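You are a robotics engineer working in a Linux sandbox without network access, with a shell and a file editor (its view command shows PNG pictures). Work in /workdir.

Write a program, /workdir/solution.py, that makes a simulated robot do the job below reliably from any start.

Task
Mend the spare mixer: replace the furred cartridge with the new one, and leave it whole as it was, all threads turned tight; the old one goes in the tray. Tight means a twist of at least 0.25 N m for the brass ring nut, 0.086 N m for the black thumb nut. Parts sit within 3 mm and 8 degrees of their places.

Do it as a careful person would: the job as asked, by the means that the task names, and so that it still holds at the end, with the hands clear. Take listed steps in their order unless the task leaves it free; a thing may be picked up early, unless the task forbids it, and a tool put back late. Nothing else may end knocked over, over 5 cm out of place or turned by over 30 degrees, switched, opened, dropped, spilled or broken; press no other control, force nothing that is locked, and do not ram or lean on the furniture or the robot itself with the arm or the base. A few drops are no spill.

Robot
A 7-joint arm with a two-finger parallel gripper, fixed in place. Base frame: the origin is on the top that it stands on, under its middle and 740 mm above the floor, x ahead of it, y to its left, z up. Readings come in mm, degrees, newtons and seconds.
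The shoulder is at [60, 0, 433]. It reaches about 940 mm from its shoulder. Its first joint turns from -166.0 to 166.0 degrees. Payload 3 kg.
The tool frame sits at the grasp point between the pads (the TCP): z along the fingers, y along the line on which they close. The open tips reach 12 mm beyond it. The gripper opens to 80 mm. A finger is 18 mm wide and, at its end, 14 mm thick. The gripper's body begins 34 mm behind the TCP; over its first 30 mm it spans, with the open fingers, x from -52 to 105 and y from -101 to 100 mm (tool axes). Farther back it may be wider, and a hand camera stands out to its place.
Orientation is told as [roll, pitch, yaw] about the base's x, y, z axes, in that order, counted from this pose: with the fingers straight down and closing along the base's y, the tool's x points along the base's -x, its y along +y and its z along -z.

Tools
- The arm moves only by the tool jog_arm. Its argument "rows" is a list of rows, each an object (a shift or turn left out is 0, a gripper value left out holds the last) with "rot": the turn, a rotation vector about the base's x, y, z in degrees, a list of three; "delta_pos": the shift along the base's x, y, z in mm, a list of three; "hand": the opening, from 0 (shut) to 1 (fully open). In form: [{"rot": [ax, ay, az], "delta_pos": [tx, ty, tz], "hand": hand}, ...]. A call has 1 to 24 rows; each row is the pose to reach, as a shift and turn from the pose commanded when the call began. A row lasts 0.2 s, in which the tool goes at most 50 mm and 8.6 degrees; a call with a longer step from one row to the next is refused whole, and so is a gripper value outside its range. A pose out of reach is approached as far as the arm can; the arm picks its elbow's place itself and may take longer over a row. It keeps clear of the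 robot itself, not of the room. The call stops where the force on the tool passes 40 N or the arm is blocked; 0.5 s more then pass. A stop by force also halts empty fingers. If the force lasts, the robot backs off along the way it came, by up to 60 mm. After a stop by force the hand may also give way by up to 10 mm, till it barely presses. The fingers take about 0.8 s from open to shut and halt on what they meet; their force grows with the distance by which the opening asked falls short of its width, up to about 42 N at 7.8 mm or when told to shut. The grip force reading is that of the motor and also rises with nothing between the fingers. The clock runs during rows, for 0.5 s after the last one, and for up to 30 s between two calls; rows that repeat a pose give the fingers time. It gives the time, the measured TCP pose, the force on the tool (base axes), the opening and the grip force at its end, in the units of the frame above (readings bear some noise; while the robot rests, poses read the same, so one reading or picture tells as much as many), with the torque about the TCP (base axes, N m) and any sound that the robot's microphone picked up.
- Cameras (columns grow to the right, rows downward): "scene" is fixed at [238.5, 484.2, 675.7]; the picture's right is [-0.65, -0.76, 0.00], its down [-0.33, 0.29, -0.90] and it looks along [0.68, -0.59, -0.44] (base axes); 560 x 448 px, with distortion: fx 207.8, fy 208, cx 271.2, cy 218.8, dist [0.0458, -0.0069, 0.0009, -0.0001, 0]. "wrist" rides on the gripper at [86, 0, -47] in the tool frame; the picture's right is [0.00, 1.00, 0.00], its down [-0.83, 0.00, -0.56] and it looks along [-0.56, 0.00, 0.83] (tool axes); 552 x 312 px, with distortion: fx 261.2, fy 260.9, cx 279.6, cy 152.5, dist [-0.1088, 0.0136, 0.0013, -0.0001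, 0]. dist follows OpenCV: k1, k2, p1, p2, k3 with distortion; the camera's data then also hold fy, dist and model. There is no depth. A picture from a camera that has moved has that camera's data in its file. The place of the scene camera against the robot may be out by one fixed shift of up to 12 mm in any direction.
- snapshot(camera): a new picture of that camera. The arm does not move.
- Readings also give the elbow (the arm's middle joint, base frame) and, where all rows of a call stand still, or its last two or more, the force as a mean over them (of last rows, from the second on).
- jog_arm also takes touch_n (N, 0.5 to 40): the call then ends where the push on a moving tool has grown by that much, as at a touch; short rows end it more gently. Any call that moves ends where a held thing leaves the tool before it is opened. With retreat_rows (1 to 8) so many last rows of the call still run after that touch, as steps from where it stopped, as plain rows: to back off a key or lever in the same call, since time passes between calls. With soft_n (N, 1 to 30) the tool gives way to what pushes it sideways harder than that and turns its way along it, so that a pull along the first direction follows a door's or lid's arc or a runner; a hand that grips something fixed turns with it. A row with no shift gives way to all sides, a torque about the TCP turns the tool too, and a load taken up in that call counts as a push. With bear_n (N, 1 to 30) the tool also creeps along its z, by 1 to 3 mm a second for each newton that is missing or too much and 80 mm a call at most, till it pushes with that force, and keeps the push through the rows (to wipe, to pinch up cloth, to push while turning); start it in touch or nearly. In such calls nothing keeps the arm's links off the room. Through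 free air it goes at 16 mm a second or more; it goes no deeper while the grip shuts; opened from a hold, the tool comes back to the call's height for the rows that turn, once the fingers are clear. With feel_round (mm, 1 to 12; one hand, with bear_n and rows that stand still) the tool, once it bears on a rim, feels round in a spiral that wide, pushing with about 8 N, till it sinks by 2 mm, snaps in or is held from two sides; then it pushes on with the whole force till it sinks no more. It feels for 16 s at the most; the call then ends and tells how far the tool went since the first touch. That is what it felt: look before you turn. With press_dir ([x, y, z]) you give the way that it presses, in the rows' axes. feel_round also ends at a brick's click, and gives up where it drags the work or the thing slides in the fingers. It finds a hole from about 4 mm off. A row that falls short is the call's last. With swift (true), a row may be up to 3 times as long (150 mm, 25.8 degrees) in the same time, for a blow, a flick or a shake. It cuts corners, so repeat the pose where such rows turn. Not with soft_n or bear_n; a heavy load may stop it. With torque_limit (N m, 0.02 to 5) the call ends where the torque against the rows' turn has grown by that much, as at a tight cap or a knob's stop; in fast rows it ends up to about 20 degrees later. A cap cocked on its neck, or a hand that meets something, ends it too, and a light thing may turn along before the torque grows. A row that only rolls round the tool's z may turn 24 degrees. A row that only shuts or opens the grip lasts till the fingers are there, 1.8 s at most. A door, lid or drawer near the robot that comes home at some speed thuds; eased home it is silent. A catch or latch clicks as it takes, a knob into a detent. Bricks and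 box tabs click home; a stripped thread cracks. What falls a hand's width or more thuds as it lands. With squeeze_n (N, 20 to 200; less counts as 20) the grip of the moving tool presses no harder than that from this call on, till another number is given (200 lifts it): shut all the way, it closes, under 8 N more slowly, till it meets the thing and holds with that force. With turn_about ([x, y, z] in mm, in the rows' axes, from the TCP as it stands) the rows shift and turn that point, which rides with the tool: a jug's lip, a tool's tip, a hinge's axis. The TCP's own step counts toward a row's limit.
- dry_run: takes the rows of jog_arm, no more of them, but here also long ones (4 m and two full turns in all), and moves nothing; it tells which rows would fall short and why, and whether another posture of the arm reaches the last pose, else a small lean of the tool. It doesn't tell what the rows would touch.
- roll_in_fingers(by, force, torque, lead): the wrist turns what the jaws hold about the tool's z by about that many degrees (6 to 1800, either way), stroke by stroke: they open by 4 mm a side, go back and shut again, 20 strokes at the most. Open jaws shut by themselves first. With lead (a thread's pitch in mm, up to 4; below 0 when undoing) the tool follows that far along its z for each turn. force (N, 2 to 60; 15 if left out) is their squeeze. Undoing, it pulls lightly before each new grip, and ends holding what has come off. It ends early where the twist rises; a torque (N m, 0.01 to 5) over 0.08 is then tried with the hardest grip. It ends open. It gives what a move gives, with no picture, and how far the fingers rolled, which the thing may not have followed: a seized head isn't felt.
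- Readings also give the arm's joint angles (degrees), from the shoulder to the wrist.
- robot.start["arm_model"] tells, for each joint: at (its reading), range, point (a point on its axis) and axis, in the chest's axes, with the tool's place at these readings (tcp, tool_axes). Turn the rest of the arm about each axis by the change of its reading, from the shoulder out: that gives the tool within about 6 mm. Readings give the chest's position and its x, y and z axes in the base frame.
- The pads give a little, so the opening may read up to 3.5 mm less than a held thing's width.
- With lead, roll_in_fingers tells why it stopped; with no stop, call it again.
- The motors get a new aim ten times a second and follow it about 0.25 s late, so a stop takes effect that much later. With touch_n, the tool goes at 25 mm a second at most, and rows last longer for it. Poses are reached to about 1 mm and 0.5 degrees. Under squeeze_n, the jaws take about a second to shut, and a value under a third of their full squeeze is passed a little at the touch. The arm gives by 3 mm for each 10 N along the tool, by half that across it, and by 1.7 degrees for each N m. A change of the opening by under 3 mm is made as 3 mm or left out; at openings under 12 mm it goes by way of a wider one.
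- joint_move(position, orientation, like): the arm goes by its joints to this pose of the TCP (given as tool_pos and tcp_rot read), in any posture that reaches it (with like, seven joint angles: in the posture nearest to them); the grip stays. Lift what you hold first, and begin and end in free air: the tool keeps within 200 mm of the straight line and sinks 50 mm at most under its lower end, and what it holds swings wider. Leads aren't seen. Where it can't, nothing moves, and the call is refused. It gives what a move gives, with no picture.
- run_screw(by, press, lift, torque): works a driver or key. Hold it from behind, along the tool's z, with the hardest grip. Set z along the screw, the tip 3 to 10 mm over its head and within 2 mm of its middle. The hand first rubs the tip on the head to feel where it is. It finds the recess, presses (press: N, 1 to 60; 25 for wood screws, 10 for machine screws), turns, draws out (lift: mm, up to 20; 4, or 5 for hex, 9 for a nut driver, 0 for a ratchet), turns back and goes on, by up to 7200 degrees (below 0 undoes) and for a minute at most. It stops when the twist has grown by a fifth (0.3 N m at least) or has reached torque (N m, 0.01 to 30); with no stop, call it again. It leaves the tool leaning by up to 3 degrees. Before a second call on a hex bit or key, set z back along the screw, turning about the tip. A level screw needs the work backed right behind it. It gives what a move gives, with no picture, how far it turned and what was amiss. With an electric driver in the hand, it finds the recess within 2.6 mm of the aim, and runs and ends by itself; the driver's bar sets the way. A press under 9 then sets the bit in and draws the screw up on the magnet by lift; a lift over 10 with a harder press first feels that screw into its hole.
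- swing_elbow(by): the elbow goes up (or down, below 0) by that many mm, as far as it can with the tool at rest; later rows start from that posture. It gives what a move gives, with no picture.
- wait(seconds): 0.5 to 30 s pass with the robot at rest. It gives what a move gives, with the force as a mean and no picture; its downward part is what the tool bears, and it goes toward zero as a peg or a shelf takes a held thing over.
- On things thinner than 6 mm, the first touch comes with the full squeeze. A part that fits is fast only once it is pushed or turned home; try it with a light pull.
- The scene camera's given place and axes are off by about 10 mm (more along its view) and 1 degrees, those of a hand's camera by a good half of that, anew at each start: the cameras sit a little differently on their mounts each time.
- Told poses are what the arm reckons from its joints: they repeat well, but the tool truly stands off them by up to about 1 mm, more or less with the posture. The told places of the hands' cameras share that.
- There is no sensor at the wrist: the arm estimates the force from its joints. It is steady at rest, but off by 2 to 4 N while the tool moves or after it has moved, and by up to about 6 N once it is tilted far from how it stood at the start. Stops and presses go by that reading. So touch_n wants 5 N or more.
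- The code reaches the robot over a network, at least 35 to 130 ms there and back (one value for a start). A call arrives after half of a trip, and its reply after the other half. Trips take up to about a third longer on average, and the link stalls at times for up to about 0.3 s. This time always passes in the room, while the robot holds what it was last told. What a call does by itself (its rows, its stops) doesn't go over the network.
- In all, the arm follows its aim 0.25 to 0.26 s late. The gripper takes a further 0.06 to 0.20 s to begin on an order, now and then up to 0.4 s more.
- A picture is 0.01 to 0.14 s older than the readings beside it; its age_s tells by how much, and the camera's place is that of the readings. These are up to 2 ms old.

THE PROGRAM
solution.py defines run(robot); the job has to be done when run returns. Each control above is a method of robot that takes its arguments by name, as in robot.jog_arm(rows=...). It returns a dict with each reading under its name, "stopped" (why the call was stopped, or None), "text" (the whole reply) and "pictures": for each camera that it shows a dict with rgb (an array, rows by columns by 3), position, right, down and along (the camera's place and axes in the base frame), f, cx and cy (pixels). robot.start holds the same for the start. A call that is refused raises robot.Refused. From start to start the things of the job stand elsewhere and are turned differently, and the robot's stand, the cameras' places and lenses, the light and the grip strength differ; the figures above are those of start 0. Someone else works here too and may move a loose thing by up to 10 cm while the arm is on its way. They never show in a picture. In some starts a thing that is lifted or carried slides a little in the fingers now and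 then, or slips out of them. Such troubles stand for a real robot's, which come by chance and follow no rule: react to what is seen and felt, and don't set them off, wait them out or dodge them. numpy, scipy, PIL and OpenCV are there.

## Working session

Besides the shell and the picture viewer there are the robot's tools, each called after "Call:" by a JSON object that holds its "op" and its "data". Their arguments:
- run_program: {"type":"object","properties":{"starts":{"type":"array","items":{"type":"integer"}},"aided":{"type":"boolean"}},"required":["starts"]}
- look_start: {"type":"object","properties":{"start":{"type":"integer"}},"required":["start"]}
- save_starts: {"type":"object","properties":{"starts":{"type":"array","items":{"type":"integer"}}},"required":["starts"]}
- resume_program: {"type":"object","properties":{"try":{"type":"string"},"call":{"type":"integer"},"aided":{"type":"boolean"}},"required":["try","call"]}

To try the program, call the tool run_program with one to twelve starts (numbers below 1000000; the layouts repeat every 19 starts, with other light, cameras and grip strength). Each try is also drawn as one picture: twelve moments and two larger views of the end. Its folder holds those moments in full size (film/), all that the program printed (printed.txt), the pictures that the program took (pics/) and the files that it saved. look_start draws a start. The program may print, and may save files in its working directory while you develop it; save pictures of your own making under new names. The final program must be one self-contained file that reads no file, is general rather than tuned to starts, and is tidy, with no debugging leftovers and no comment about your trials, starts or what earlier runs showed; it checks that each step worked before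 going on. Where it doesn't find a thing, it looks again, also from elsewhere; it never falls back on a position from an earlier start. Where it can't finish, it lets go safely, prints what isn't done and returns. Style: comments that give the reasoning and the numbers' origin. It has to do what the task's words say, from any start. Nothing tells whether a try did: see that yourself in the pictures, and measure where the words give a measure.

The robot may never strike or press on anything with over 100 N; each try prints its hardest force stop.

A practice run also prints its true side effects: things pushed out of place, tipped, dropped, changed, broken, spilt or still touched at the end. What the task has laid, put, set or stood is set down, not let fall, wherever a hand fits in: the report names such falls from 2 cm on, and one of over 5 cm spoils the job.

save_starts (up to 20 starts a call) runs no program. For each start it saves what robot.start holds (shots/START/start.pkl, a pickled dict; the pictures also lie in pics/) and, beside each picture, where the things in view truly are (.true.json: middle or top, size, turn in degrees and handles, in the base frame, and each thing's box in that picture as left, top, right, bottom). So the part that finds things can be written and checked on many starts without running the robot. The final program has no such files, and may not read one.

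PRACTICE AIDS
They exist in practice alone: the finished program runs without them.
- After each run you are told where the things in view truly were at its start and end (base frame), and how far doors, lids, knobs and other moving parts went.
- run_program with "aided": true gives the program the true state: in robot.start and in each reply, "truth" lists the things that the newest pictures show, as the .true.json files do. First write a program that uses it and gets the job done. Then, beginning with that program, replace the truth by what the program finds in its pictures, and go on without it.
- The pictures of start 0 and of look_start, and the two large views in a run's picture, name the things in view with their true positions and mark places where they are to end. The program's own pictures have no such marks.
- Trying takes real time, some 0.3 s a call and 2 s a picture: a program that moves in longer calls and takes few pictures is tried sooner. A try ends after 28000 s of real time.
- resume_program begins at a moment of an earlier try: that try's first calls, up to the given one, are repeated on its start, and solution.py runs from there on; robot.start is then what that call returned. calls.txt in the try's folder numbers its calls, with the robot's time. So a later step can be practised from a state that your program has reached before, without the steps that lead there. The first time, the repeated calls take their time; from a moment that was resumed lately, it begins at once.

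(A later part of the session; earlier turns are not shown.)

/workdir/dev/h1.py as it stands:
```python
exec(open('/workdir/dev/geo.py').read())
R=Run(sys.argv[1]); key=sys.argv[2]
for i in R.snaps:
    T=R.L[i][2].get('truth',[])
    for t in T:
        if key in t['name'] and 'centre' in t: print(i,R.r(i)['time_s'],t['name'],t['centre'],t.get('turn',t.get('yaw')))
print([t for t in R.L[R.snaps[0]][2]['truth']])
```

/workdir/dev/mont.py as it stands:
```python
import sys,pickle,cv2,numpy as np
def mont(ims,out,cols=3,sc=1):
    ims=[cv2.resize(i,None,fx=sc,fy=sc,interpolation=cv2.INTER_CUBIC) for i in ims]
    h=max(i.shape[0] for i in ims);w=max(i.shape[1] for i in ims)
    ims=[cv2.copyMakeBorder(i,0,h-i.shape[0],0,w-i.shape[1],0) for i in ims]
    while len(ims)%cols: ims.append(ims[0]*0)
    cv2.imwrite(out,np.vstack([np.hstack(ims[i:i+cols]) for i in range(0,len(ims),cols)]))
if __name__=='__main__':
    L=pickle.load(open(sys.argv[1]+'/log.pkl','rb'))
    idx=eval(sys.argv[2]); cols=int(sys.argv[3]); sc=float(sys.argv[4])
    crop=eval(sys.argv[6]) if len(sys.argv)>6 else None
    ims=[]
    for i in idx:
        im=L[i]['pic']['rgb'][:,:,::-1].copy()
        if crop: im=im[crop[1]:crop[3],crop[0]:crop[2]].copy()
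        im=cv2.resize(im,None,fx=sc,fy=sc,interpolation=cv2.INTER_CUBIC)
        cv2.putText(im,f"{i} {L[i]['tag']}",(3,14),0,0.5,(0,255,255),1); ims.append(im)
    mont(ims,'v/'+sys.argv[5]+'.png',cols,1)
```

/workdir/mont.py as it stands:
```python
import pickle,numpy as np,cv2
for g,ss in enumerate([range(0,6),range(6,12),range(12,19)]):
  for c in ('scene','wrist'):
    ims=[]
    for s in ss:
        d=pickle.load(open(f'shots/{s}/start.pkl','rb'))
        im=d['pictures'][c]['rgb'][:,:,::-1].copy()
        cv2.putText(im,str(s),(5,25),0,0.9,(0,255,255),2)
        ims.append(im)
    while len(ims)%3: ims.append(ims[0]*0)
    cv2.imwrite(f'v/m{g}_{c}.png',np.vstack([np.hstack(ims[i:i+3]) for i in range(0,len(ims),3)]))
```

```bash
cd /workdir && cat src/h_job.py
```

```text
# ------------------------------------------------------------------- the job

STROKE = 240.0          # of the wrist's 328 degrees
THREAD = 1100.0         # both nuts go three turns and a little from catching to tight
PITCH = {THUMB_NUT: 0.7, RING_NUT: 1.5}
TIGHT = {THUMB_NUT: 0.086, RING_NUT: 0.25}
PUSH = 31.0             # push fits take up to 25 N, and the force reading is up to 4 N off
TRIES = 6


class Fitter(Handler):
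    """The work on the mixer."""

    def __init__(self, robot):
        super().__init__(robot)
        self.felt = []

    # ---- the mixer's axis

    def feel_axis(self):
        """A grip on something fast pulls the hand onto its middle, along the line on which the fingers close."""
        tool = self.arm.pose
        self.felt.append((tool.R[:2, 1], tool.R[:2, 1] @ tool.p[:2]))
        trace("felt", self.arm.at[5], tool.R[:2, 1] @ (tool.p - self.bench.mixer.p)[:2], self.on_axis(0) - self.bench.mixer.p, "q3", self.arm.reply["joint angles"][2], self.arm.opening)

    def on_axis(self, z):
        """A point of the mixer's axis: the last grips decide, and the pictures where they leave it open."""
        lines = self.felt[-10:] + [(0.3 * way, 0.3 * way @ self.bench.mixer.p[:2]) for way in np.eye(2)]
        return at_height(np.linalg.lstsq(*map(np.array, zip(*lines)), rcond=None)[0], z)

    def go_over_mixer(self, aim, opening=None):
        """Travel to an aim over the mixer, and check that the mixer is still there."""
        self.travel(aim, opening)
        pose = self.confirm(MIXER)
        if apart(pose.p, self.on_axis(0)) > 3 or abs(wrap(pose.yaw - self.bench.mixer.yaw)) > 2:
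            self.missed = MIXER
            raise Setback("the mixer has shifted")

    def see_on_mixer(self, part, attitudes):
        """The likeness and pose of a part on the mixer, in its seat or caught higher up, from two sides."""
        bench, views = self.bench, []
        for yaw in sorted((easiest(bench.mixer.yaw + angle, bench.mixer.p) for angle in (-45, 60)),
                          key=lambda yaw: abs(yaw - self.arm.aim[5])):
            self.go_over_mixer(aim_at(self.on_axis(CLEAR + 10), yaw), WIDE)
            views.append(self.arm.look())
        others = bench.things(part)
        guesses = [Pose(self.on_axis(z), bench.mixer.R @ attitude)
                   for z in np.arange(part.seat, entry(part) + 3, 6) for attitude in attitudes]
        pose, score = max((fit_pose(views, part.solids, guess, (8, 5, 3, 2), (3, 3, 3), (3, 3, 5), others)
                           for guess in guesses), key=second)
        if pose.tilt > 6:
            pose, score = best_near(views, part, pose, others)
        trace("seated", part.name, score, [painted(view, part, pose) for view in views], pose.p - bench.seat(part).p, pose.tilt, wrap(pose.yaw - bench.mixer.yaw))
        return score * max(painted(view, part, pose) for view in views), pose

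    # ---- taking apart

    def grip_aim(self, part, yaw):
        """The aim for a part on the mixer. For a grip below LOWEST, the hand swings the palm off the stud."""
        z = self.bench.where[part].p[2] + part.grip
        if z < LOWEST and part not in PITCH:
            return aim_at(self.on_axis(z), yaw, 40 * towards(yaw + 90))
        return aim_at(self.on_axis(max(z, LOWEST)), yaw)

    def grip_in_place(self, part, yaw):
        """Shut the fingers on a part that is on the mixer."""
        arm, aim = self.arm, self.grip_aim(part, yaw)
        self.go_over_mixer(raised(aim, max(30, CLEAR - aim[2])), part.width + PLAY)
        arm.go(raised(aim, 25))
        self.close_on(part, aim, part.width)
        self.feel_axis()
        self.held.p = arm.pose.into(self.on_axis(self.bench.where[part].p[2]))

    def twist(self, part, angle):
        """One stroke with a nut, following its thread."""
        arm = self.arm
        rows = int(abs(angle) / 20) + 1
        way = aim_at(Z * max(PITCH[part] * angle / 360, LOWEST - 0.5 - arm.aim[2]), angle)
        if not arm.follow([arm.aim + way * row / rows for row in range(1, rows + 1)]):
            raise Setback(f"the {part.name} jams")
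        self.feel_axis()

    def regrip(self, part, yaw):
        arm = self.arm
        arm.open(part.width + 12)
        arm.go(self.grip_aim(part, arm.aim[5]))
        arm.go(self.grip_aim(part, yaw))
        arm.shut(part, part.width)
        self.feel_axis()

    def comes_off(self):
        """A light pull: 3 mm are 10 N if the nut is on its thread, and the hand then stays behind."""
        arm = self.arm
        aim, before = arm.aim, arm.at[2]
        arm.go(raised(aim, before + 3 - aim[2]), step=1.6)
        loose = arm.at[2] - before > 1.8
        trace("pull", before - aim[2], arm.at[2] - before, arm.force[2])
        arm.go(aim)
        return loose

    def unscrew(self, part):
        start = easy_yaw(self.bench.mixer.p) - STROKE / 2
        self.grip_in_place(part, start)
        for stroke in range(1, 11):
            self.twist(part, STROKE)
            if stroke * STROKE > THREAD / 2 and self.comes_off():
                return
            self.regrip(part, start)
            foot = self.on_axis(part.seat + PITCH[part] * min(stroke * STROKE, THREAD) / 360)
            self.held = self.arm.pose.inverse() @ upright(foot, start)
        raise Setback(f"the {part.name} doesn't come off its thread")

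    def take_off(self, part):
        """Take a part off the mixer and lift it clear."""
        arm, pose = self.arm, self.bench.where[part]
        if part in PITCH:
            self.unscrew(part)
        else:
            self.grip_in_place(part, easiest(pose.yaw + part.ways[0], pose.p))
        aim = np.r_[self.on_axis(arm.aim[2]), arm.aim[3:]]
        if not (arm.go(raised(aim, 20), step=2.5) and arm.go(raised(aim, entry(part) + 25 - pose.p[2]), step=8)):
            raise Setback(f"the {part.name} is stuck")

    def take(self, part):
        """Get a part into the fingers, wherever it is."""
        if self.bench.on_mixer(part) and self.bench.where[part].tilt < 20:
            self.take_off(part)
        else:
            self.pick(part)

    def remove(self, part):
        """See to it that a part is off the mixer and out of its way."""
        bench = self.bench
        if BODY[0].distance(bench.mixer.into(bench.where[part].out(part.points) * (1, 1, 0))) < 40:
            self.take(part)
            self.put_down(self.free_spots())
            self.confirm(part)

    def discard(self, part):
        """Stand a part in the tray, from the mixer or from wherever it has got to."""
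        if not self.bench.on_mixer(part):
            self.stand_ready(part)
        tray = self.locate(TRAY)
        spots = [(np.hypot(x, y) / 5, at_height(tray.out([x, y, 0]), tray.p[2] + TRAY_FLOOR))
                 for x in range(-12, 13, 6) for y in range(-36, 37, 12)]
        self.take(part)
        self.put_down(spots, margin=3, tips=(0, 6, 12, 18), into=TRAY)
        self.confirm(part)

    # ---- building up

    def stand_ready(self, part):
        """Get a part upright in a place where the hand can take it as the mixer needs it."""
        for _ in range(TRIES):
            if self.ready(part, self.get_at(part)[0]):
                return
            self.pick(part)
            self.put_down(self.free_spots())
            self.locate(part)
        raise Trouble(f"the {part.name} won't stand upright")

    def lower_on(self, part, yaw, foot):
        """Lower the held part along the mixer's axis till its foot is at this height, or the palm at the stud.

        The fits have about 1 mm of play. Where it lands on a rim instead, it is lifted and
        tried a little turned and aside, first across the fingers, where it is known least.
        """
        arm = self.arm

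        def aim(height, x=0, y=0, angle=0):
            aim = aim_at(self.on_axis(height), yaw + angle)
            aim[:3] += pose_of(aim).R @ ([x, y, 0] - self.held.p)
            return raised(aim, max(0, LOWEST - aim[2]))

        self.go_over_mixer(aim(entry(part) + 25))
        straight = self.check_hold()
        for aside in ((0, 0, 0), (0.7, 0, 0), (-0.7, 0, 0), (0, 0.7, 3), (0, -0.7, -3), (1.4, 0, -2), (-1.4, 0, 2),
                      (0, 0, 6), (0, 0, -6), (2.2, 0, 0), (-2.2, 0, 0)):
            if not straight:
                raise Setback(f"the {part.name} sits askew in the fingers")
            arm.feel(aim(entry(part) + 5, *aside), step=4)
            arm.settle(arm.aim)
            arm.feel(aim(foot - 2, *aside), step=2)
            if arm.at[2] > aim(foot + 2)[2]:
                straight = self.check_hold()
            trace("lower", part.name, aside, (arm.pose @ self.held).p[2], arm.reply["contact_force"], arm.at - aim(foot, *aside))
            if arm.at[2] < aim(foot + 2)[2] + 0.5:
                self.bench.note(part, self.bench.seat(part))
                return
            arm.go(aim(entry(part) + 8, *aside), step=8)
            straight = self.check_hold()
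        raise Setback(f"the {part.name} doesn't go on")

    def press(self):
        """Push down, ever harder up to PUSH, till the hand sinks no more; then ease off."""
        arm, zero = self.arm, self.arm.force[2]
        for _ in range(15):
            # The robot stops at 40 N in all, and the arm gives 3 mm for each 10 N.
            before, lack = arm.at[2], min(PUSH + zero - arm.force[2], 37 - np.linalg.norm(arm.force))
            if not arm.go(raised(arm.aim, -min(7, 0.3 * lack)), step=2) or (lack < 3 and before - arm.at[2] < 0.3):
                break
            trace("press", arm.at[2], arm.aim[2], arm.reply["contact_force"], arm.reply.get("heard"))
        arm.go(raised(arm.aim, arm.at[2] - arm.aim[2]))

    def push_in_cartridge(self, yaw):
        """Its seal bites 14 mm over the seat. Where the lug then stops on the rim, a small turn finds the notch."""
        arm = self.arm
        self.lower_on(NEW, yaw, NEW.seat + 16)
        for angle in (0, 4, -4, 8, -8):
            arm.go(np.r_[arm.aim[:5], yaw + angle])
            self.press()
            self.check_hold()
            if (arm.pose @ self.held).p[2] < NEW.seat + 4:
                break
        arm.go(np.r_[arm.aim[:5], yaw])

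    def click_on_collar(self, yaw):
        """The stud keeps a gripping hand from following it down, so the fingertips press on its top."""
        arm = self.arm
        arm.heard = ""
        self.lower_on(COLLAR, yaw, COLLAR.seat)
        self.let_go()
        top = aim_at(self.on_axis(COLLAR.seat + COLLAR.points[:, 2].max() + 12), yaw)
        arm.go(raised(top, 20), opening=30)
        arm.feel(top, step=2)
        self.press()
        if "snap" not in arm.heard:
            raise Setback("the collar doesn't click on")

    def slip_on_lever(self, yaw):
        """It goes on as the stem's square is turned, and then over the spout within their play."""
        self.lower_on(LEVER, yaw + wrap(self.bench.where[NEW].yaw - self.bench.mixer.yaw) / 2, LEVER.seat)
        self.arm.go(np.r_[self.arm.aim[:5], yaw])

    def screw_on(self, part):
        """Start a nut on its thread, run it down till the fingers slide on it, and try its twist."""
        arm = self.arm
        start = easy_yaw(self.bench.mixer.p) + STROKE / 2
        self.lower_on(part, start, part.seat + PITCH[part] * THREAD / 360)
        for _ in range(3):
            self.twist(part, -STROKE)
            if not self.comes_off():
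                break
            self.regrip(part, start)
        else:
            raise Setback(f"the {part.name} doesn't catch its thread")
        for _ in range(int(THREAD / STROKE)):
            self.regrip(part, start)
            self.twist(part, -STROKE)
        self.regrip(part, start - 100)
        arm.holding = None
        for force in (20, 30, 40):
            arm.note(self.robot.roll_in_fingers(by=360, force=force, torque=1.5 * TIGHT[part], lead=PITCH[part]))
            arm.aim = arm.at
            if "rose to the torque" in arm.reply["text"]:
                return
        raise Setback(f"the {part.name} doesn't get tight")

    def refit(self, part):
        """Put a part on the mixer and check that it sits right. One that sits wrong there comes off first."""
        bench = self.bench
        if bench.on_mixer(part):
            self.remove(part)
            self.locate(part)
        self.stand_ready(part)
        self.pick(part)
        if part in PITCH:
            self.screw_on(part)
        else:
            fit = {NEW: self.push_in_cartridge, COLLAR: self.click_on_collar, LEVER: self.slip_on_lever}[part]
            fit(self.yaw_to_fit(self.held))
        self.let_go()
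        like, pose = self.see_on_mixer(part, [np.eye(3)])
        # The job allows 3 mm and 8 degrees; the picture tells them to about 1 mm and 1.5 degrees.
        if like < SURE or abs(pose.p[2] - part.seat) > 2 or max(pose.tilt, abs(wrap(pose.yaw - bench.mixer.yaw))) > 6.5:
            raise Setback(f"the {part.name} doesn't sit right")
        bench.note(part, pose)

    # ---- setbacks

    def free_hand(self, part):
        """Put down a part that is still being carried, let go of any other, and lift the hand clear."""
        arm, bench = self.arm, self.bench
        if self.held:
            bench.note(part, arm.pose @ self.held)
        if arm.holding and not bench.on_mixer(part):
            self.check_hold()
            self.put_down(self.free_spots())
        elif arm.aim[2] < CLEAR or self.held:
            self.let_go()
        arm.go(raised(arm.aim, max(0, CLEAR - arm.aim[2])))

    def recover(self, part):
        """After a setback, see where things have got to."""
        bench = self.bench
        self.free_hand(part)
        if self.missed is MIXER:
            self.felt = []
            self.locate(MIXER)
        self.missed = None
        like, pose = 0, None
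        if apart(bench.where[part].p, bench.mixer.p) < 90:
            tilts = [tilt * towards(way) for tilt in (25, 50, 75) for way in range(30, 360, 60)]
            like, pose = self.see_on_mixer(part, turn([np.zeros(3), *tilts]))
        # Some fit is always found on the mixer's many edges, so a fair one counts only if the part is nowhere else.
        if like < 0.65:
            try:
                pose = self.locate(part)
            except Trouble:
                if like < SURE:
                    raise
        bench.note(part, pose)

    def persist(self, step, part):
        """Do a step, and begin it anew after each setback."""
        for attempt in range(TRIES):
            try:
                if attempt:
                    self.recover(part)
                return step(part)
            except Setback as setback:
                trace("SETBACK", setback)
                print(f"Setback: {setback}.")
        raise Trouble(f"{TRIES} tries with the {part.name} have failed")


def run(robot):
    fitter = Fitter(robot)
    steps = [(fitter.locate, NEW, "found")]
    steps += [(fitter.remove, part, "taken off") for part in (THUMB_NUT, LEVER, COLLAR, RING_NUT)]
    steps += [(fitter.discard, OLD, "put in the tray")]
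    steps += [(fitter.refit, part, "fitted") for part in (NEW, RING_NUT, COLLAR, LEVER, THUMB_NUT)]
    try:
        fitter.survey()
        if fitter.bench.where[NEW].tilt > 45:       # standing it up takes room, so it comes first
            steps.insert(1, (fitter.stand_ready, NEW, "stood up"))
        while steps:
            fitter.persist(*steps[0][:2])
            steps.pop(0)
        fitter.arm.go(raised(fitter.arm.aim, 100))
        print("The mixer is mended.")
    except (Trouble, Setback, robot.Refused) as trouble:
        trace("TROUBLE", trouble)
        print(f"Stopped, since {trouble}. Not done:", ", ".join(f"{part.name} {state}" for _, part, state in steps))
        with contextlib.suppress(Trouble, Setback, robot.Refused):
            fitter.free_hand(steps[0][1])
```

```bash
cd /workdir && cat dev/t.sh dev/sb.sh dev/wrap.py dev/build.py dev/zz.py dev/fake.py; ls runs | tail -14
```

```text
#!/bin/bash
grep -v "^ \|^Traceback" /workdir/runs/$1*/trace.txt | cut -c1-${2:-200}
#!/bin/bash
# sb.sh RUN before after max width: context of setbacks
/workdir/dev/t.sh $1 ${5:-190} | grep -v " felt \| press \|confirm mixer" | grep -B${2:-3} -A${3:-0} -m${4:-2} "SETBACK\|TROUBLE\|Error"


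# ===== dev wrapper =====
import pickle as _pk, traceback as _tb, time as _tm
_LOG=[]; _TR=[]; _REPLAY=None
def _fmt(a):
    if isinstance(a,(float,np.floating)): return f'{a:.2f}'
    if isinstance(a,np.ndarray): return '['+' '.join(f'{x:.1f}' if abs(x)>9 else f'{x:.2f}' for x in a.ravel())+']'
    if isinstance(a,(list,tuple)): return '('+' '.join(map(_fmt,a))+')'
    if isinstance(a,str) and '\n' in a: return ' | '.join(l for l in a.split('\n') if not l.startswith(('elbow','chest','joint','time_s','tool_pos','tcp_rot','contact_force','opening','grip_force','mean force','stops so')))
    return str(a)
def trace(*a):
    t=next((r['time_s'] for _,_,r in _LOG[::-1] if isinstance(r,dict) and 'time_s' in r),0)
    _TR.append(f'{len(_LOG)-1} {t:.0f}s '+' '.join(map(_fmt,a)))
_FAULT=0; _DROPS=[]; _RNG=[]
def _inject(kw):
    import sys
    f=sys._getframe(3)
    if not _FAULT or f.f_code.co_name!='travel': return False
    arm=f.f_locals['arm']
    if not _RNG: _RNG.append(np.random.default_rng(int(_LOG[0][2]['pictures']['wrist']['rgb'].sum())))
    if not arm.holding or arm.holding in _DROPS or len(kw['rows'])<6 or _RNG[0].random()>_FAULT: return False
    _DROPS.append(arm.holding); k=int(_RNG[0].integers(0,len(kw['rows'])-2))
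    kw['rows']=kw['rows'][:k+3]
    for row in kw['rows'][k:]: row['hand']=min(1,(arm.opening+8)/80)
    trace('INJECT',arm.holding.name); return True
class _Proxy:
    def __init__(s,robot,old=()):
        s._r=robot; s._old=list(old); s.Refused=robot.Refused
        s.start=s._old[0][2] if old else robot.start; _LOG.append(('start',{},s.start))
    def __getattr__(s,name):
        def call(**kw):
            if len(_LOG)<len(s._old):
                n,k,r=s._old[len(_LOG)]; assert n==name,(len(_LOG),n,name)
                if n=='jog_arm':
                    d=np.abs(np.r_[k['rows'][-1]['delta_pos'],k['rows'][-1]['rot']]-np.r_[kw['rows'][-1]['delta_pos'],kw['rows'][-1]['rot']]).max()
                    if d>.5: trace('REPLAY DIFF',d)
                kw=k
            else:
                drop=name=='jog_arm' and _inject(kw)
                try: r=getattr(s._r,name)(**kw)
                except s.Refused as e: r=str(e)
                if drop: r['text']+='\nINJECTED: left the tool'
            _LOG.append((name,kw,r))
            if isinstance(r,str): trace('REFUSED',name,r); raise s.Refused(r)
            if r.get('heard') or (r.get('stopped') and 'touch_n' not in kw) or 'out of reach' in r['text']: trace('!!',name,r['text'])
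            return r
        return call
_run=run
def run(robot):
    old=_pk.load(open(_REPLAY[0],'rb'))[:_REPLAY[1]+1] if _REPLAY else ()
    try: _run(_Proxy(robot,old))
    except Exception: e=_tb.format_exc(); _TR.append(e); print(e[-400:])
    finally:
        trace('END cpu',_tm.process_time()); print(_TR[-1])
        open('trace.txt','w').write('\n'.join(_TR)+'\n'); _pk.dump(_LOG,open('log.pkl','wb'))
"""build.py [final | RUN CALL]: src/*.py -> solution.py"""
import sys,glob,re
s=''.join(open(f).read() for f in sorted(glob.glob('/workdir/src/*.py')))
if sys.argv[1:]==['final']: s=re.sub(r'(?m)^ *trace\(.*\n','',s)
else:
    s+=open('/workdir/dev/wrap.py').read()
    if sys.argv[1:]==['fault']: s+='_FAULT=0.4\n'
    if len(sys.argv)==3: s+=f'_REPLAY=("/workdir/runs/{sys.argv[1]}/log.pkl",{sys.argv[2]})\n'
open('/workdir/solution.py','w').write(s); compile(s,'s','exec'); print(len(s.split('\n')),'lines')
"""zz.py 'RUN:name:c1,c2' ... : zoom on things by truth"""
exec(open('/workdir/dev/geo.py').read())
ims=[]
for a in sys.argv[1:]:
    run,name,cs=a.split(':'); R=Run(run); half=55
    for i in map(int,cs.split(',')):
        v=R.v(i); t=dict(centre=eval(name),tilt='?') if name[0]=='[' else next(t for k in [v.i]+R.snaps[R.snaps.index(v.i):] for t in R.L[k][2].get('truth',[]) if name in t['name'] and 'centre' in t)
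        c=v.project(np.array(t['centre'])); h=half*v.focal[0]/np.linalg.norm(v.camera.p-t['centre']); s=120/h
        im=cv2.warpAffine((255*(v.rgb[:,:,::-1]/255)**.7).astype('u1'),np.array([[s,0,120-s*c[0]],[0,s,120-s*c[1]]]),(240,240),flags=cv2.INTER_CUBIC)
        ims.append(lab(im,f"{run[-2:]}:{v.i} tilt {t['tilt']}"))
mont(ims,'/workdir/v/a.png',6)
exec(open('/workdir/dev/geo.py').read())
for f in sorted(glob.glob('/workdir/src/[g-h]_*.py')): exec(compile(open(f).read(),f,'exec'))
def trace(*a): pass
def fitter(R):
    class Rob: start=R.L[0][2]
    F=Fitter(Rob); F.bench=R.bench(); F.camera=R.v(R.snaps[0]); F.arm.mount=R.mount; F.arm.grey=R.grey
    F.bench.note(TRAY,R.mixer@Pose((275,0,10))); return F
PARTS={p.name:p for p in (THUMB_NUT,LEVER,COLLAR,RING_NUT,OLD,NEW,TRAY)}
def truth_at(R,i,name,fwd=False):
    ks=[k for k in R.snaps if k>=i] if fwd else [k for k in R.snaps if k<=i][::-1]
    return next((t for k in ks for t in R.L[k][2].get('truth',[]) if name in t['name'] and 'centre' in t),None)
def state(F,R,i,but=None):
    """bench from the latest truth"""
    for n,p in PARTS.items():
        t=truth_at(R,i,n)
        if t and p is not but:
            c=(p.points.min(0)+p.points.max(0))/2*([1,1,1] if p is LEVER else [0,0,1])
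            F.bench.where[p]=Pose(t['centre'],turn(Z*t['yaw'])@turn(X*t['tilt']))@Pose(-c)
022_start98
022_start99
023_start102
023_start103
023_start104
023_start105
023_start106
023_start107
023_start108
023_start109
023_start92
023_start94
023_start96
023_start99
```

```bash
cd /workdir && dev/t.sh 023_104 170 | grep -v "^felt\|felt\|pull" | tail -80
```

```text
grep: /workdir/runs/023_104*/trace.txt: No such file or directory
```

```bash
cd /workdir && dev/t.sh 023_start104 170 | grep -v "felt\|pull\|confirm mixer\| sight " | grep -n "" | sed -n '/INJECT ring/,$p' | head -120; cat dev/geo.py
```

```text
38:169 324s INJECT ring nut
39:170 326s !! jog_arm ft_torque: [-0.05, -0.3, 0.13] | heard: thud | INJECTED: left the tool
40:170 326s SETBACK the ring nut has slipped out of the fingers
41:180 339s seated ring nut 0.63 (0.46 0.24) [1.16 5.84 -13.6] 26.72 -2.31
42:183 348s ground 0.50 0.63 0.50 36.36
43:183 348s examine ring nut [0.48] [-2.18 424.4 -0.00] 0.00 -179.48
44:187 357s ground 0.48 0.66 0.50 32.77
45:187 357s examine ring nut [0.57 0.76] [-6.84 422.6 11.7] 32.77 -176.15
46:190 363s ground 0.98 0.99 0.42 0.10
47:190 363s examine tray [0.98] [138.8 696.2 10.0] 0.00 -90.22
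48:192 368s ground 0.78 0.77 0.42 0.60
49:192 368s examine tray [0.98 0.94] [138.8 695.8 10.0] 0.00 -90.24
50:197 379s grip furred cartridge 8.80 [-0.57 0.18 0.20 0.00 -0.00 0.11]
51:199 383s put furred cartridge [138.2 696.0 76.2 0.00 -0.00 180.0] 2.38
52:202 389s hold furred cartridge 0.67 2.08 free 0.77 [2.03 0.00 -3.08] 2.74 False
53:203 389s confirm tray 0.96 1 [-0.10 0.41 -0.00] 0.12
54:204 395s down furred cartridge [-0.13 0.14 -0.00 0.00 0.00 0.00] 2.30 [138.7 696.0 14.0]
55:208 399s confirm furred cartridge 0.72 1 [0.17 0.04 -0.00] 0.00
56:208 399s pick new cartridge [138.4 585.0 72.0 0.00 0.00 114.0] 8.50
57:210 402s confirm new cartridge 0.71 1 [-0.01 -0.43 0.00] -0.00
58:212 403s confirm new cartridge 0.77 1 [-0.17 0.01 0.00] -0.00
59:218 411s grip new cartridge 8.80 [0.29 0.45 0.00 0.26 -0.10 0.03]
60:220 418s INJECT new cartridge
61:221 419s !! jog_arm ft_torque: [0.07, -0.34, -0.16] | heard: thud | INJECTED: left the tool
62:221 419s SETBACK the new cartridge has slipped out of the fingers
63:233 434s seated new cartridge 0.41 (0.07 0.25) [-2.18 -2.67 34.6] 51.07 9.93
64:236 446s ground 0.66 0.68 0.50 1.83
65:236 446s examine new cartridge [0.66] [89.8 442.7 34.6] 0.00 0.00
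66:239 466s ground 0.66 0.68 0.50 0.45
67:239 466s examine new cartridge [0.66 0.70] [90.0 442.8 34.6] 0.00 0.02
68:239 466s pick new cartridge [90.0 442.8 96.6 0.00 0.00 0.02] 8.50
69:242 480s confirm new cartridge 0.83 1 [0.11 0.37 -0.00] -0.00
70:244 481s confirm new cartridge 0.83 1 [0.22 -0.06 -0.00] -0.00
71:247 486s grip new cartridge 8.80 [0.04 -0.01 -0.00 0.00 0.10 -0.02]
72:252 490s hold new cartridge 0.72 -0.42 free 0.77 [1.55 0.02 -2.20] 2.14 False
73:257 498s lower new cartridge (0 0 0) 109.60 (-1.30 -0.20 2.20) [-0.14 -0.38 -1.40 0.00 0.10 0.13]
74:259 500s press 169.40 164.00 (-3.90 -1.70 13.70) None
75:260 501s press 165.50 158.33 (-5.50 -3.40 18.60) None
76:261 502s press 162.00 154.13 (-2.20 -3.50 19.10) None
77:262 503s press 158.10 150.08 (-1.70 -4.70 18.50) None
78:263 504s press 156.60 145.85 (-2.20 -7.30 26.70) None
79:264 505s press 156.60 144.08 (-2.30 -9.40 32.10) None
80:267 506s hold new cartridge 0.58 -0.35 free 0.65 [-27.4 0.42 -14.1] 52.77 False
81:276 517s seated new cartridge 0.70 (1 1) [0.69 1.00 -0.55] 0.44 2.77
82:276 517s pick ring nut [4.39 424.4 31.3 2.36 -14.8 189.0] 45.70
83:280 523s confirm ring nut 0.72 1 [-0.16 0.30 0.00] 0.00
84:282 524s confirm ring nut 0.79 1 [-0.60 0.49 0.00] 0.00
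85:288 532s grip ring nut 46.20 [-0.02 0.41 0.38 -0.10 0.09 0.04]
86:289 534s put ring nut [5.15 501.5 23.1 -47.7 -5.29 96.3] 37.64
87:292 541s hold ring nut 0.80 2.06 free 0.87 [-5.19 -0.74 6.54] 0.98 False
88:294 547s down ring nut [0.15 -0.03 2.61 -0.10 0.01 -0.03] -0.70 [5.45 500.2 0.00]
89:299 553s ground 0.71 0.72 0.42 178.09
90:299 553s examine ring nut [0.72] [6.37 499.2 16.0] 180.00 0.00
91:303 561s ground 0.69 0.70 0.42 0.90
92:303 561s examine ring nut [0.67 0.71] [6.36 499.1 0.00] 0.00 0.01
93:303 561s pick ring nut [6.36 499.1 21.0 0.00 0.00 150.0] 45.70
94:306 568s confirm ring nut 0.77 1 [-0.39 -0.15 0.00] -0.01
95:308 569s confirm ring nut 0.85 1 [0.12 0.36 0.00] -0.01
96:311 574s grip ring nut 46.50 [-0.10 -0.27 -0.30 -0.16 0.32 0.10]
97:316 581s hold ring nut 0.68 0.89 free 0.67 [-0.58 0.33 -0.73] 2.41 False
98:322 592s hold ring nut 0.68 -0.05 free 0.74 [-0.27 0.20 -0.69] 1.92 False
99:322 592s lower ring nut (0 0 0) 128.90 (-1.10 0.70 0.00) [-0.03 0.46 7.72 0.04 0.31 -0.10]
100:324 594s hold ring nut 0.54 -0.04 free 0.72 [-0.16 0.20 -0.79] 1.88 False
101:332 607s hold ring nut 0.67 0.02 free 0.69 [-0.57 0.23 -0.15] 1.17 False
102:332 607s lower ring nut (0.70 0 0) 128.80 (-1.10 0.30 1.20) [-0.54 -0.17 7.62 0.18 0.14 -0.20]
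103:334 609s hold ring nut 0.52 0.03 free 0.69 [-0.39 0.20 -0.80] 2.12 False
104:339 619s hold ring nut 0.71 0.22 free 0.73 [1.04 0.09 -1.39] 0.70 False
105:339 619s lower ring nut (-0.70 0 0) 128.80 (-0.70 0.90 1.00) [-0.13 0.49 7.62 -0.22 -0.00 0.10]
106:341 621s hold ring nut 0.59 0.23 free 0.68 [-0.22 0.18 -0.90] 1.63 False
107:349 633s hold ring nut 0.66 0.32 free 0.78 [0.27 0.12 -1.26] 1.47 False
108:349 633s lower ring nut (0 0.70 3) 128.70 (-0.70 1.10 -0.20) [0.02 0.53 7.52 -0.07 0.35 0.00]
109:351 636s hold ring nut 0.51 4.83 free 0.65 [-0.85 0.08 -0.81] 2.31 False
110:359 648s hold ring nut 0.66 -3.75 free 0.68 [0.04 0.03 5.73] 2.18 False
111:359 648s lower ring nut (0 -0.70 -3) 129.98 (-1.10 0.50 0.00) [0.39 0.38 8.40 0.45 -0.02 0.30]
112:361 650s hold ring nut 0.66 0.09 free 0.70 [0.09 0.03 -0.39] 0.72 False
113:367 660s hold ring nut 0.68 0.19 free 0.78 [-0.01 0.27 -0.10] 1.62 False
114:367 660s lower ring nut (1.40 0 -2) 129.68 (-2.00 0.90 1.20) [-0.18 -0.22 8.10 0.09 0.18 0.10]
115:369 663s hold ring nut 0.71 0.27 free 0.75 [1.31 0.13 -2.54] 4.41 False
116:374 672s hold ring nut 0.72 0.29 free 0.74 [1.03 0.04 -0.60] 0.99 False
117:374 672s lower ring nut (-1.40 0 2) 129.78 (0.10 1.40 3.80) [0.04 1.00 8.20 0.14 -0.17 -0.10]
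118:376 674s hold ring nut 0.67 0.29 free 0.73 [1.50 0.09 -2.91] 4.86 False
119:384 686s hold ring nut 0.75 -0.44 free 0.79 [0.46 0.11 -0.43] 1.06 False
120:384 686s lower ring nut (0 0 6) 129.48 (-0.10 0.60 -0.30) [0.08 -0.28 7.90 -0.12 0.26 0.00]
121:386 688s hold ring nut 0.56 -0.43 free 0.74 [-0.06 0.22 -0.23] 1.38 False
122:394 701s hold ring nut 0.68 -0.57 free 0.73 [0.36 0.23 -0.46] 1.50 False
123:394 701s lower ring nut (0 0 -6) 129.58 (-3.50 1.10 0.90) [-0.13 -0.28 8.00 0.28 0.07 0.30]
124:396 703s hold ring nut 0.67 0.41 free 0.73 [1.63 0.13 -3.23] 5.05 False
125:404 715s hold ring nut 0.72 -0.21 free 0.82 [-0.09 -0.09 -1.13] 7.37 False
126:404 715s lower ring nut (2.20 0 0) 130.78 (-0.40 -0.80 0.00) [-0.28 -0.06 9.2 -0.09 -0.18 0.20]
127:406 717s hold ring nut 0.58 -0.02 free 0.70 [1.24 0.12 -3.10] 9.09 False
128:415 731s hold ring nut 0.73 1.13 free 0.74 [-0.17 0.23 -0.74] 0.59 False
129:415 731s lower ring nut (-2.20 0 0) 129.38 (-0.50 4.40 1.20) [0.23 1.00 7.80 0.22 0.00 0.00]
130:417 734s hold ring nut 0.69 1.15 free 0.68 [-0.19 0.21 -0.72] 0.59 False
131:417 734s SETBACK the ring nut doesn't go on
132:418 734s hold ring nut 0.70 1.17 free 0.70 [-0.32 0.18 -0.66] 0.52 False
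133:418 734s put ring nut [-9.7 500.3 19.8 -0.00 -0.00 210.0] 28.97
134:420 738s hold ring nut 0.72 1.19 free 0.64 [0.44 0.08 -0.10] 6.61 False
135:421 744s down ring nut [0.08 -0.91 -0.17 -0.20 0.35 0.21] 0.60 [-9.7 499.3 0.00]
136:429 754s ground 0.77 0.77 0.42 179.40
137:429 754s examine ring nut [0.78] [-9.1 499.4 16.0] 180.00 -0.00
138:433 761s ground 0.78 0.80 0.42 179.33
139:433 761s examine ring nut [0.78 0.77] [-9.2 499.4 16.0] 180.00 0.02
140:433 761s pick ring nut [-9.2 499.4 14.9 8.66 -5.00 60.0] 45.70
141:438 776s confirm ring nut 0.82 1 [0.20 0.10 0.00] 0.00
142:440 777s confirm ring nut 0.83 1 [-0.27 0.05 0.00] 0.00
143:443 782s grip ring nut 46.80 [0.14 0.13 0.62 -0.10 0.03 -0.12]
144:444 783s put ring nut [5.28 507.2 28.0 -56.0 -0.14 90.1] 52.86
145:448 790s hold ring nut 0.70 -5.44 free 0.76 [-0.56 -0.09 -0.12] 1.14 False
146:449 796s down ring nut [0.22 -0.06 -0.68 0.10 -0.11 0.25] 1.70 [5.46 507.5 28.4]
147:454 803s ground 0.76 0.78 0.42 178.41
148:454 803s examine ring nut [0.75] [-3.28 476.0 16.0] 180.00 -0.06
149:457 809s ground 0.74 0.78 0.42 179.02
150:457 809s examine ring nut [0.75 0.82] [-3.04 476.0 16.0] 180.00 0.02
151:457 809s pick ring nut [-3.04 476.0 13.5 0.00 0.00 45.0] 45.70
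152:460 816s confirm ring nut 0.84 1 [0.17 0.05 0.00] 0.00
153:462 817s confirm ring nut 0.86 1 [-0.18 0.31 0.00] 0.00
154:465 823s grip ring nut 46.20 [-0.14 0.04 0.10 -0.14 -0.00 -0.02]
155:466 824s put ring nut [293.2 337.9 27.5 -39.5 39.7 44.9] 77.81
156:470 836s hold ring nut 0.77 -2.33 free 0.85 [-0.34 0.07 -0.69] 1.71 False
157:471 842s down ring nut [0.16 0.36 -1.58 0.05 0.19 -0.17] 0.00 [294.9 339.7 28.8]
import sys,pickle,glob,json,copy
sys.path.insert(0,'/workdir/dev')
for f in sorted(glob.glob('/workdir/src/[a-f]_*.py')): exec(compile(open(f).read(),f,'exec'))
from mont import mont
R0=np.diag([-1.,1,-1])
def toolpose(r): return Pose(r['tool_pos'],Rotation.from_euler('xyz',r['tcp_rot'],degrees=True).as_matrix()@R0)
def load(run,mount=None):
    V=[]
    for l in pickle.load(open(f'/workdir/runs/{run}/log.pkl','rb')):
        v=View(l['pic'],toolpose(l['reading']),mount,l['reading']['opening']); v.tag=l['tag']; v.T={t['name']:t for t in l['snap'].get('truth',[]) if 'centre' in t}; V.append(v)
    return V
def moved(solids,z):
    out=[copy.copy(s) for s in solids]
    for s in out: s.pose=Pose((0,0,z))@s.pose
    return out
def draw(v,things,sc=3,crop=None,gam=1,pad=12,size=None):
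    im=(255*(v.rgb[:,:,::-1]/255)**gam).astype('u1'); P=[v.outline(s,p)[1] for s,p in things]; A=np.vstack(P) if P else np.zeros((0,2))
    if crop is None: crop=(0,0,*v.size)
    if crop=='auto':
        if not len(A): A=np.array([[0,0],v.size])
        c=(A.min(0)+A.max(0))/2; h=(A.max(0)-A.min(0)).max()/2+pad; crop=(max(0,int(c[0]-h)),max(0,int(c[1]-h)),int(c[0]+h),int(c[1]+h))
        if size: sc=size/(2*h)
    im=cv2.resize(im[crop[1]:crop[3],crop[0]:crop[2]],None,fx=sc,fy=sc,interpolation=cv2.INTER_CUBIC)
    for q in (A-crop[:2]+.5)*sc-.5: cv2.circle(im,(int(round(q[0]*4)),int(round(q[1]*4))),4,(0,255,0),-1,16,2)
    return im
from scipy.spatial import cKDTree
def cal(st):
    p,R,q,S=pickle.load(open('/workdir/dev/cal.pkl','rb'))[st]; return Pose(p,R),Pose(q,S)
def fitdims(make,P,items,reaches=(3,2,2),prior=3):
    """items: (view,pose,others)"""
    P=dict(P); K=list(P)
    for reach in reaches:
        J=[];r=[];W=[]
        for v,pose,oth in items:
            S=make(**P); pts,px,nm=v.outline(S,pose,oth,2)
            if not len(pts): continue
            off,w=v.nearest_edges(px,nm,reach); eye=pose.into(v.camera.p)
            def near(S):
                E=[s.edges(eye,.3) for s in S]; D=np.vstack([e[0] for e in E]); T=np.vstack([e[1] for e in E]); i=cKDTree(D).query(pts)[1]
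                q=D[i]+T[i]*np.sum((pts-D[i])*T[i],1)[:,None]; return np.sum((v.project(pose.out(q))-px)*nm,1)
            b=near(S); J.append(np.stack([(near(make(**{**P,k:P[k]+.1}))-b)/.1 for k in K],1)); r.append(-off); W.append(w)
        J=np.vstack(J); r=np.concatenate(r); W=np.concatenate(W); d=np.zeros(len(K))
        for sc in np.geomspace(reach,max(.4,reach/5),6):
            t=W/(1+((r+J@d)/sc)**2)**2; H=J.T@(J*t[:,None])+np.eye(len(K))/prior**2; d=-np.linalg.solve(H,J.T@(t*r))
        for k,x in zip(K,d): P[k]+=x
    sd=np.sqrt(np.diag(np.linalg.inv(H)))
    print(' '.join(f'{k}={P[k]:.1f}({s:.1f})' for k,s in zip(K,sd)),'score',np.mean(np.minimum(1,2*W)*(abs(r+J@d)<.8)).round(2)); return P
class Run:
    """new-format log; v(i) is the View of the snapshot at or before call i"""
    def __init__(s,name):
        s.dir=glob.glob(f'/workdir/runs/{name}')[0]; s.L=pickle.load(open(s.dir+'/log.pkl','rb')); s.snaps=[i for i,l in enumerate(s.L) if l[0]=='snapshot']
        s.mount=s.grey=None
        try: s.mount,s.mixer,s.grey=[Pose(*x) if isinstance(x,tuple) else x for x in pickle.load(open(f'/tmp/cal_{s.dir.split("/")[-1]}','rb'))]
        except FileNotFoundError:
            V=[s.v(i) for i in s.snaps[:7]]; b=find_board(V[:1]); q,_=find_mixer(V[:4],b); s.mixer,_=calibrate(V,q,[BOARD]+WHOLE,(5,3,2,2)); s.mount=V[0].mount; s.grey=board_grey(V[0],b)
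            pickle.dump([(s.mount.p,s.mount.R),(s.mixer.p,s.mixer.R),s.grey],open(f'/tmp/cal_{s.dir.split("/")[-1]}','wb'))
    def r(s,i): return next(l[2] for l in s.L[i::-1] if isinstance(l[2],dict) and 'tool_pos' in l[2])
    def v(s,i):
        i=max(k for k in s.snaps if k<=i); r=s.r(i); p=s.L[i][2]
        v=View(p['pictures']['wrist'],toolpose(r),s.mount,r['opening'],s.grey); v.T={t['name']:t for t in p.get('truth',[]) if 'centre' in t}; v.i=i; return v
    def bench(s): return Bench(s.mixer,[s.v(i) for i in s.snaps[:7]])
def lab(im,t): cv2.putText(im,str(t),(3,14),0,.5,(0,255,255)); return im
```

```bash
cd /workdir && dev/t.sh 023_start104 150 | grep -v "felt\|pull\|confirm \| sight \| ground " | sed -n '/^471/,$p' | head -60; python dev/h1.py 023_start104 ring | tail -32
```

```text
471 842s down ring nut [0.16 0.36 -1.58 0.05 0.19 -0.17] 0.00 [294.9 339.7 28.8]
476 848s examine ring nut [0.88] [278.3 323.6 16.0] 180.00 -0.04
479 854s examine ring nut [0.88 0.86] [278.3 323.4 16.0] 180.00 0.02
479 854s pick ring nut [278.3 323.4 15.9 10.0 17.3 150.0] 45.70
492 876s grip ring nut 46.60 [-0.19 -0.51 0.25 0.01 -0.00 -0.30]
493 878s put ring nut [5.56 508.0 27.3 -54.0 1.86 88.0] 58.57
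494 885s !! jog_arm ft_torque: [0.01, -0.1, 0.09] | out of reach, approached as far as the arm can: row 22 (row 22: the arm would meet the robot's bod
499 895s hold ring nut 0.68 5.54 free 0.81 [-0.95 0.05 0.08] 0.75 False
500 901s down ring nut [0.14 0.20 0.06 0.00 0.02 -0.02] 0.10 [5.68 508.1 27.2]
505 909s examine ring nut [0.73] [2.78 475.1 16.0] 180.00 0.00
508 914s examine ring nut [0.73 0.85] [2.87 475.6 16.0] 180.00 -0.02
508 914s pick ring nut [2.87 475.6 13.5 0.00 0.00 -0.02] 45.70
519 932s grip ring nut 46.40 [0.04 0.35 0.20 0.20 -0.10 0.02]
520 933s put ring nut [292.4 338.8 27.4 -48.5 28.1 59.9] 71.37
525 945s hold ring nut 0.69 -6.81 free 0.84 [1.03 0.17 -2.83] 3.24 False
526 951s down ring nut [-0.06 0.09 -0.95 0.00 0.01 -0.01] -2.70 [293.2 340.5 28.8]
531 958s examine ring nut [0.82] [286.5 309.0 16.0] 180.00 0.00
534 963s examine ring nut [0.82 0.71] [286.6 309.1 16.0] 180.00 -0.03
534 963s pick ring nut [286.6 309.1 15.9 14.1 14.1 135.0] 45.70
546 981s grip ring nut 46.90 [-0.34 0.36 -0.15 -0.20 0.06 -0.04]
547 983s put ring nut [280.6 554.2 26.7 39.4 36.9 -46.9] 73.78
552 997s hold ring nut 0.71 5.85 free 0.86 [-1.91 0.22 0.50] 0.75 False
553 1003s down ring nut [-0.16 -0.02 -0.30 0.14 0.14 0.01] 3.90 [280.5 554.1 27.2]
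559 1012s examine ring nut [0.86] [273.8 587.1 16.0] 180.00 -0.01
563 1019s examine ring nut [0.86 0.80] [273.7 587.1 16.0] 180.00 0.00
563 1019s pick ring nut [273.7 587.1 15.9 5.18 19.3 165.0] 45.70
575 1038s grip ring nut 46.40 [-0.41 -0.51 0.75 -0.50 -0.17 -0.12]
576 1039s put ring nut [87.4 588.1 37.2 13.0 -52.4 194.0] 54.32
580 1048s hold ring nut 0.45 4.32 free 0.79 [-2.64 0.16 -0.01] 0.69 False
581 1055s down ring nut [0.01 0.54 -0.77 -0.07 -0.12 0.04] 1.80 [88.0 588.7 37.2]
587 1063s examine ring nut [0.74] [117.8 602.1 10.0] 0.00 -0.06
591 1070s examine ring nut [0.74 0.84] [117.7 602.0 26.0] 180.00 -0.06
591 1070s TROUBLE the ring nut won't stand upright
594 1075s END cpu 178.18
396 703.3 brass ring nut [141.0, 420.0, 191.0] -40.0
404 715.0 brass ring nut [141.0, 422.0, 138.0] -33.0
406 717.3 brass ring nut [142.0, 422.0, 190.0] -34.0
415 731.2 brass ring nut [140.0, 419.0, 138.0] -31.0
417 733.5 brass ring nut [140.0, 417.0, 192.0] -31.0
418 733.5 brass ring nut [140.0, 417.0, 192.0] -31.0
420 738.0 brass ring nut [-10.0, 499.0, 53.0] -65.0
429 753.5 brass ring nut [-9.0, 499.0, 8.0] -65.0
433 760.9 brass ring nut [-9.0, 499.0, 8.0] -65.0
438 775.9 brass ring nut [-9.0, 499.0, 8.0] -65.0
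440 776.7 brass ring nut [-9.0, 499.0, 8.0] -65.0
448 790.4 brass ring nut [5.0, 500.0, 70.0] -16.0
470 835.8 brass ring nut [290.0, 334.0, 70.0] -46.0
476 848.0 brass ring nut [278.0, 323.0, 8.0] -47.0
479 853.8 brass ring nut [278.0, 323.0, 8.0] -47.0
484 867.5 brass ring nut [278.0, 323.0, 8.0] -47.0
486 868.3 brass ring nut [278.0, 323.0, 8.0] -47.0
499 894.6 brass ring nut [5.0, 501.0, 70.0] -138.0
505 908.6 brass ring nut [3.0, 475.0, 8.0] -111.0
508 914.5 brass ring nut [3.0, 475.0, 8.0] -111.0
512 923.4 brass ring nut [3.0, 475.0, 8.0] -111.0
514 924.2 brass ring nut [3.0, 475.0, 8.0] -111.0
525 945.1 brass ring nut [289.0, 335.0, 70.0] -42.0
552 997.1 brass ring nut [275.0, 560.0, 70.0] 171.0
559 1011.6 brass ring nut [273.0, 587.0, 8.0] -173.0
563 1018.7 brass ring nut [273.0, 587.0, 8.0] -173.0
567 1028.6 brass ring nut [273.0, 587.0, 8.0] -173.0
569 1029.5 brass ring nut [273.0, 587.0, 8.0] -173.0
580 1048.4 brass ring nut [94.0, 589.0, 80.0] -110.0
587 1063.0 brass ring nut [117.0, 602.0, 18.0] -127.0
591 1069.9 brass ring nut [117.0, 602.0, 18.0] -127.0
[{'name': 'new cartridge', 'centre': [137.0, 584.0, 50.0], 'size': [38.0, 35.0, 80.0], 'yaw': -155.0, 'tilt': 0, 'foot_top_z': [10.0, 90.0]}, {'name': 'chrome tap lever', 'centre': [140.0, 453.0, 161.0], 'size': [107.0, 40.0, 30.0], 'yaw': 90.0, 'tilt': 0, 'foot_top_z': [146.0, 176.0]}, {'name': 'chrome collar', 'centre': [140.0, 420.0, 127.0], 'size': [53.0, 53.0, 28.0], 'yaw': 90.0, 'tilt': 0, 'foot_top_z': [113.0, 142.0]}, {'name': 'black thumb nut', 'centre': [140.0, 420.0, 174.0], 'size': [18.0, 18.0, 14.0], 'yaw': 90.0, 'tilt': 0, 'foot_top_z': [167.0, 181.0]}, {'name': 'tray', 'top': [140.0, 695.0, 14.0], 'size': [72.0, 124.0], 'yaw': 90.0}, {'name': 'spare mixer', 'centre': [140.0, 451.0, 67.0], 'size':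 [173.0, 120.0, 115.0], 'yaw': 90.0, 'tilt': 0, 'foot_top_z': [10.0, 125.0]}, {'name': 'tap parts board', 'centre': [140.0, 450.0, 5.0], 'size': [580.0, 200.0, 10.0], 'yaw': 90.0, 'tilt': 0, 'foot_top_z': [0.0, 10.0]}]
```

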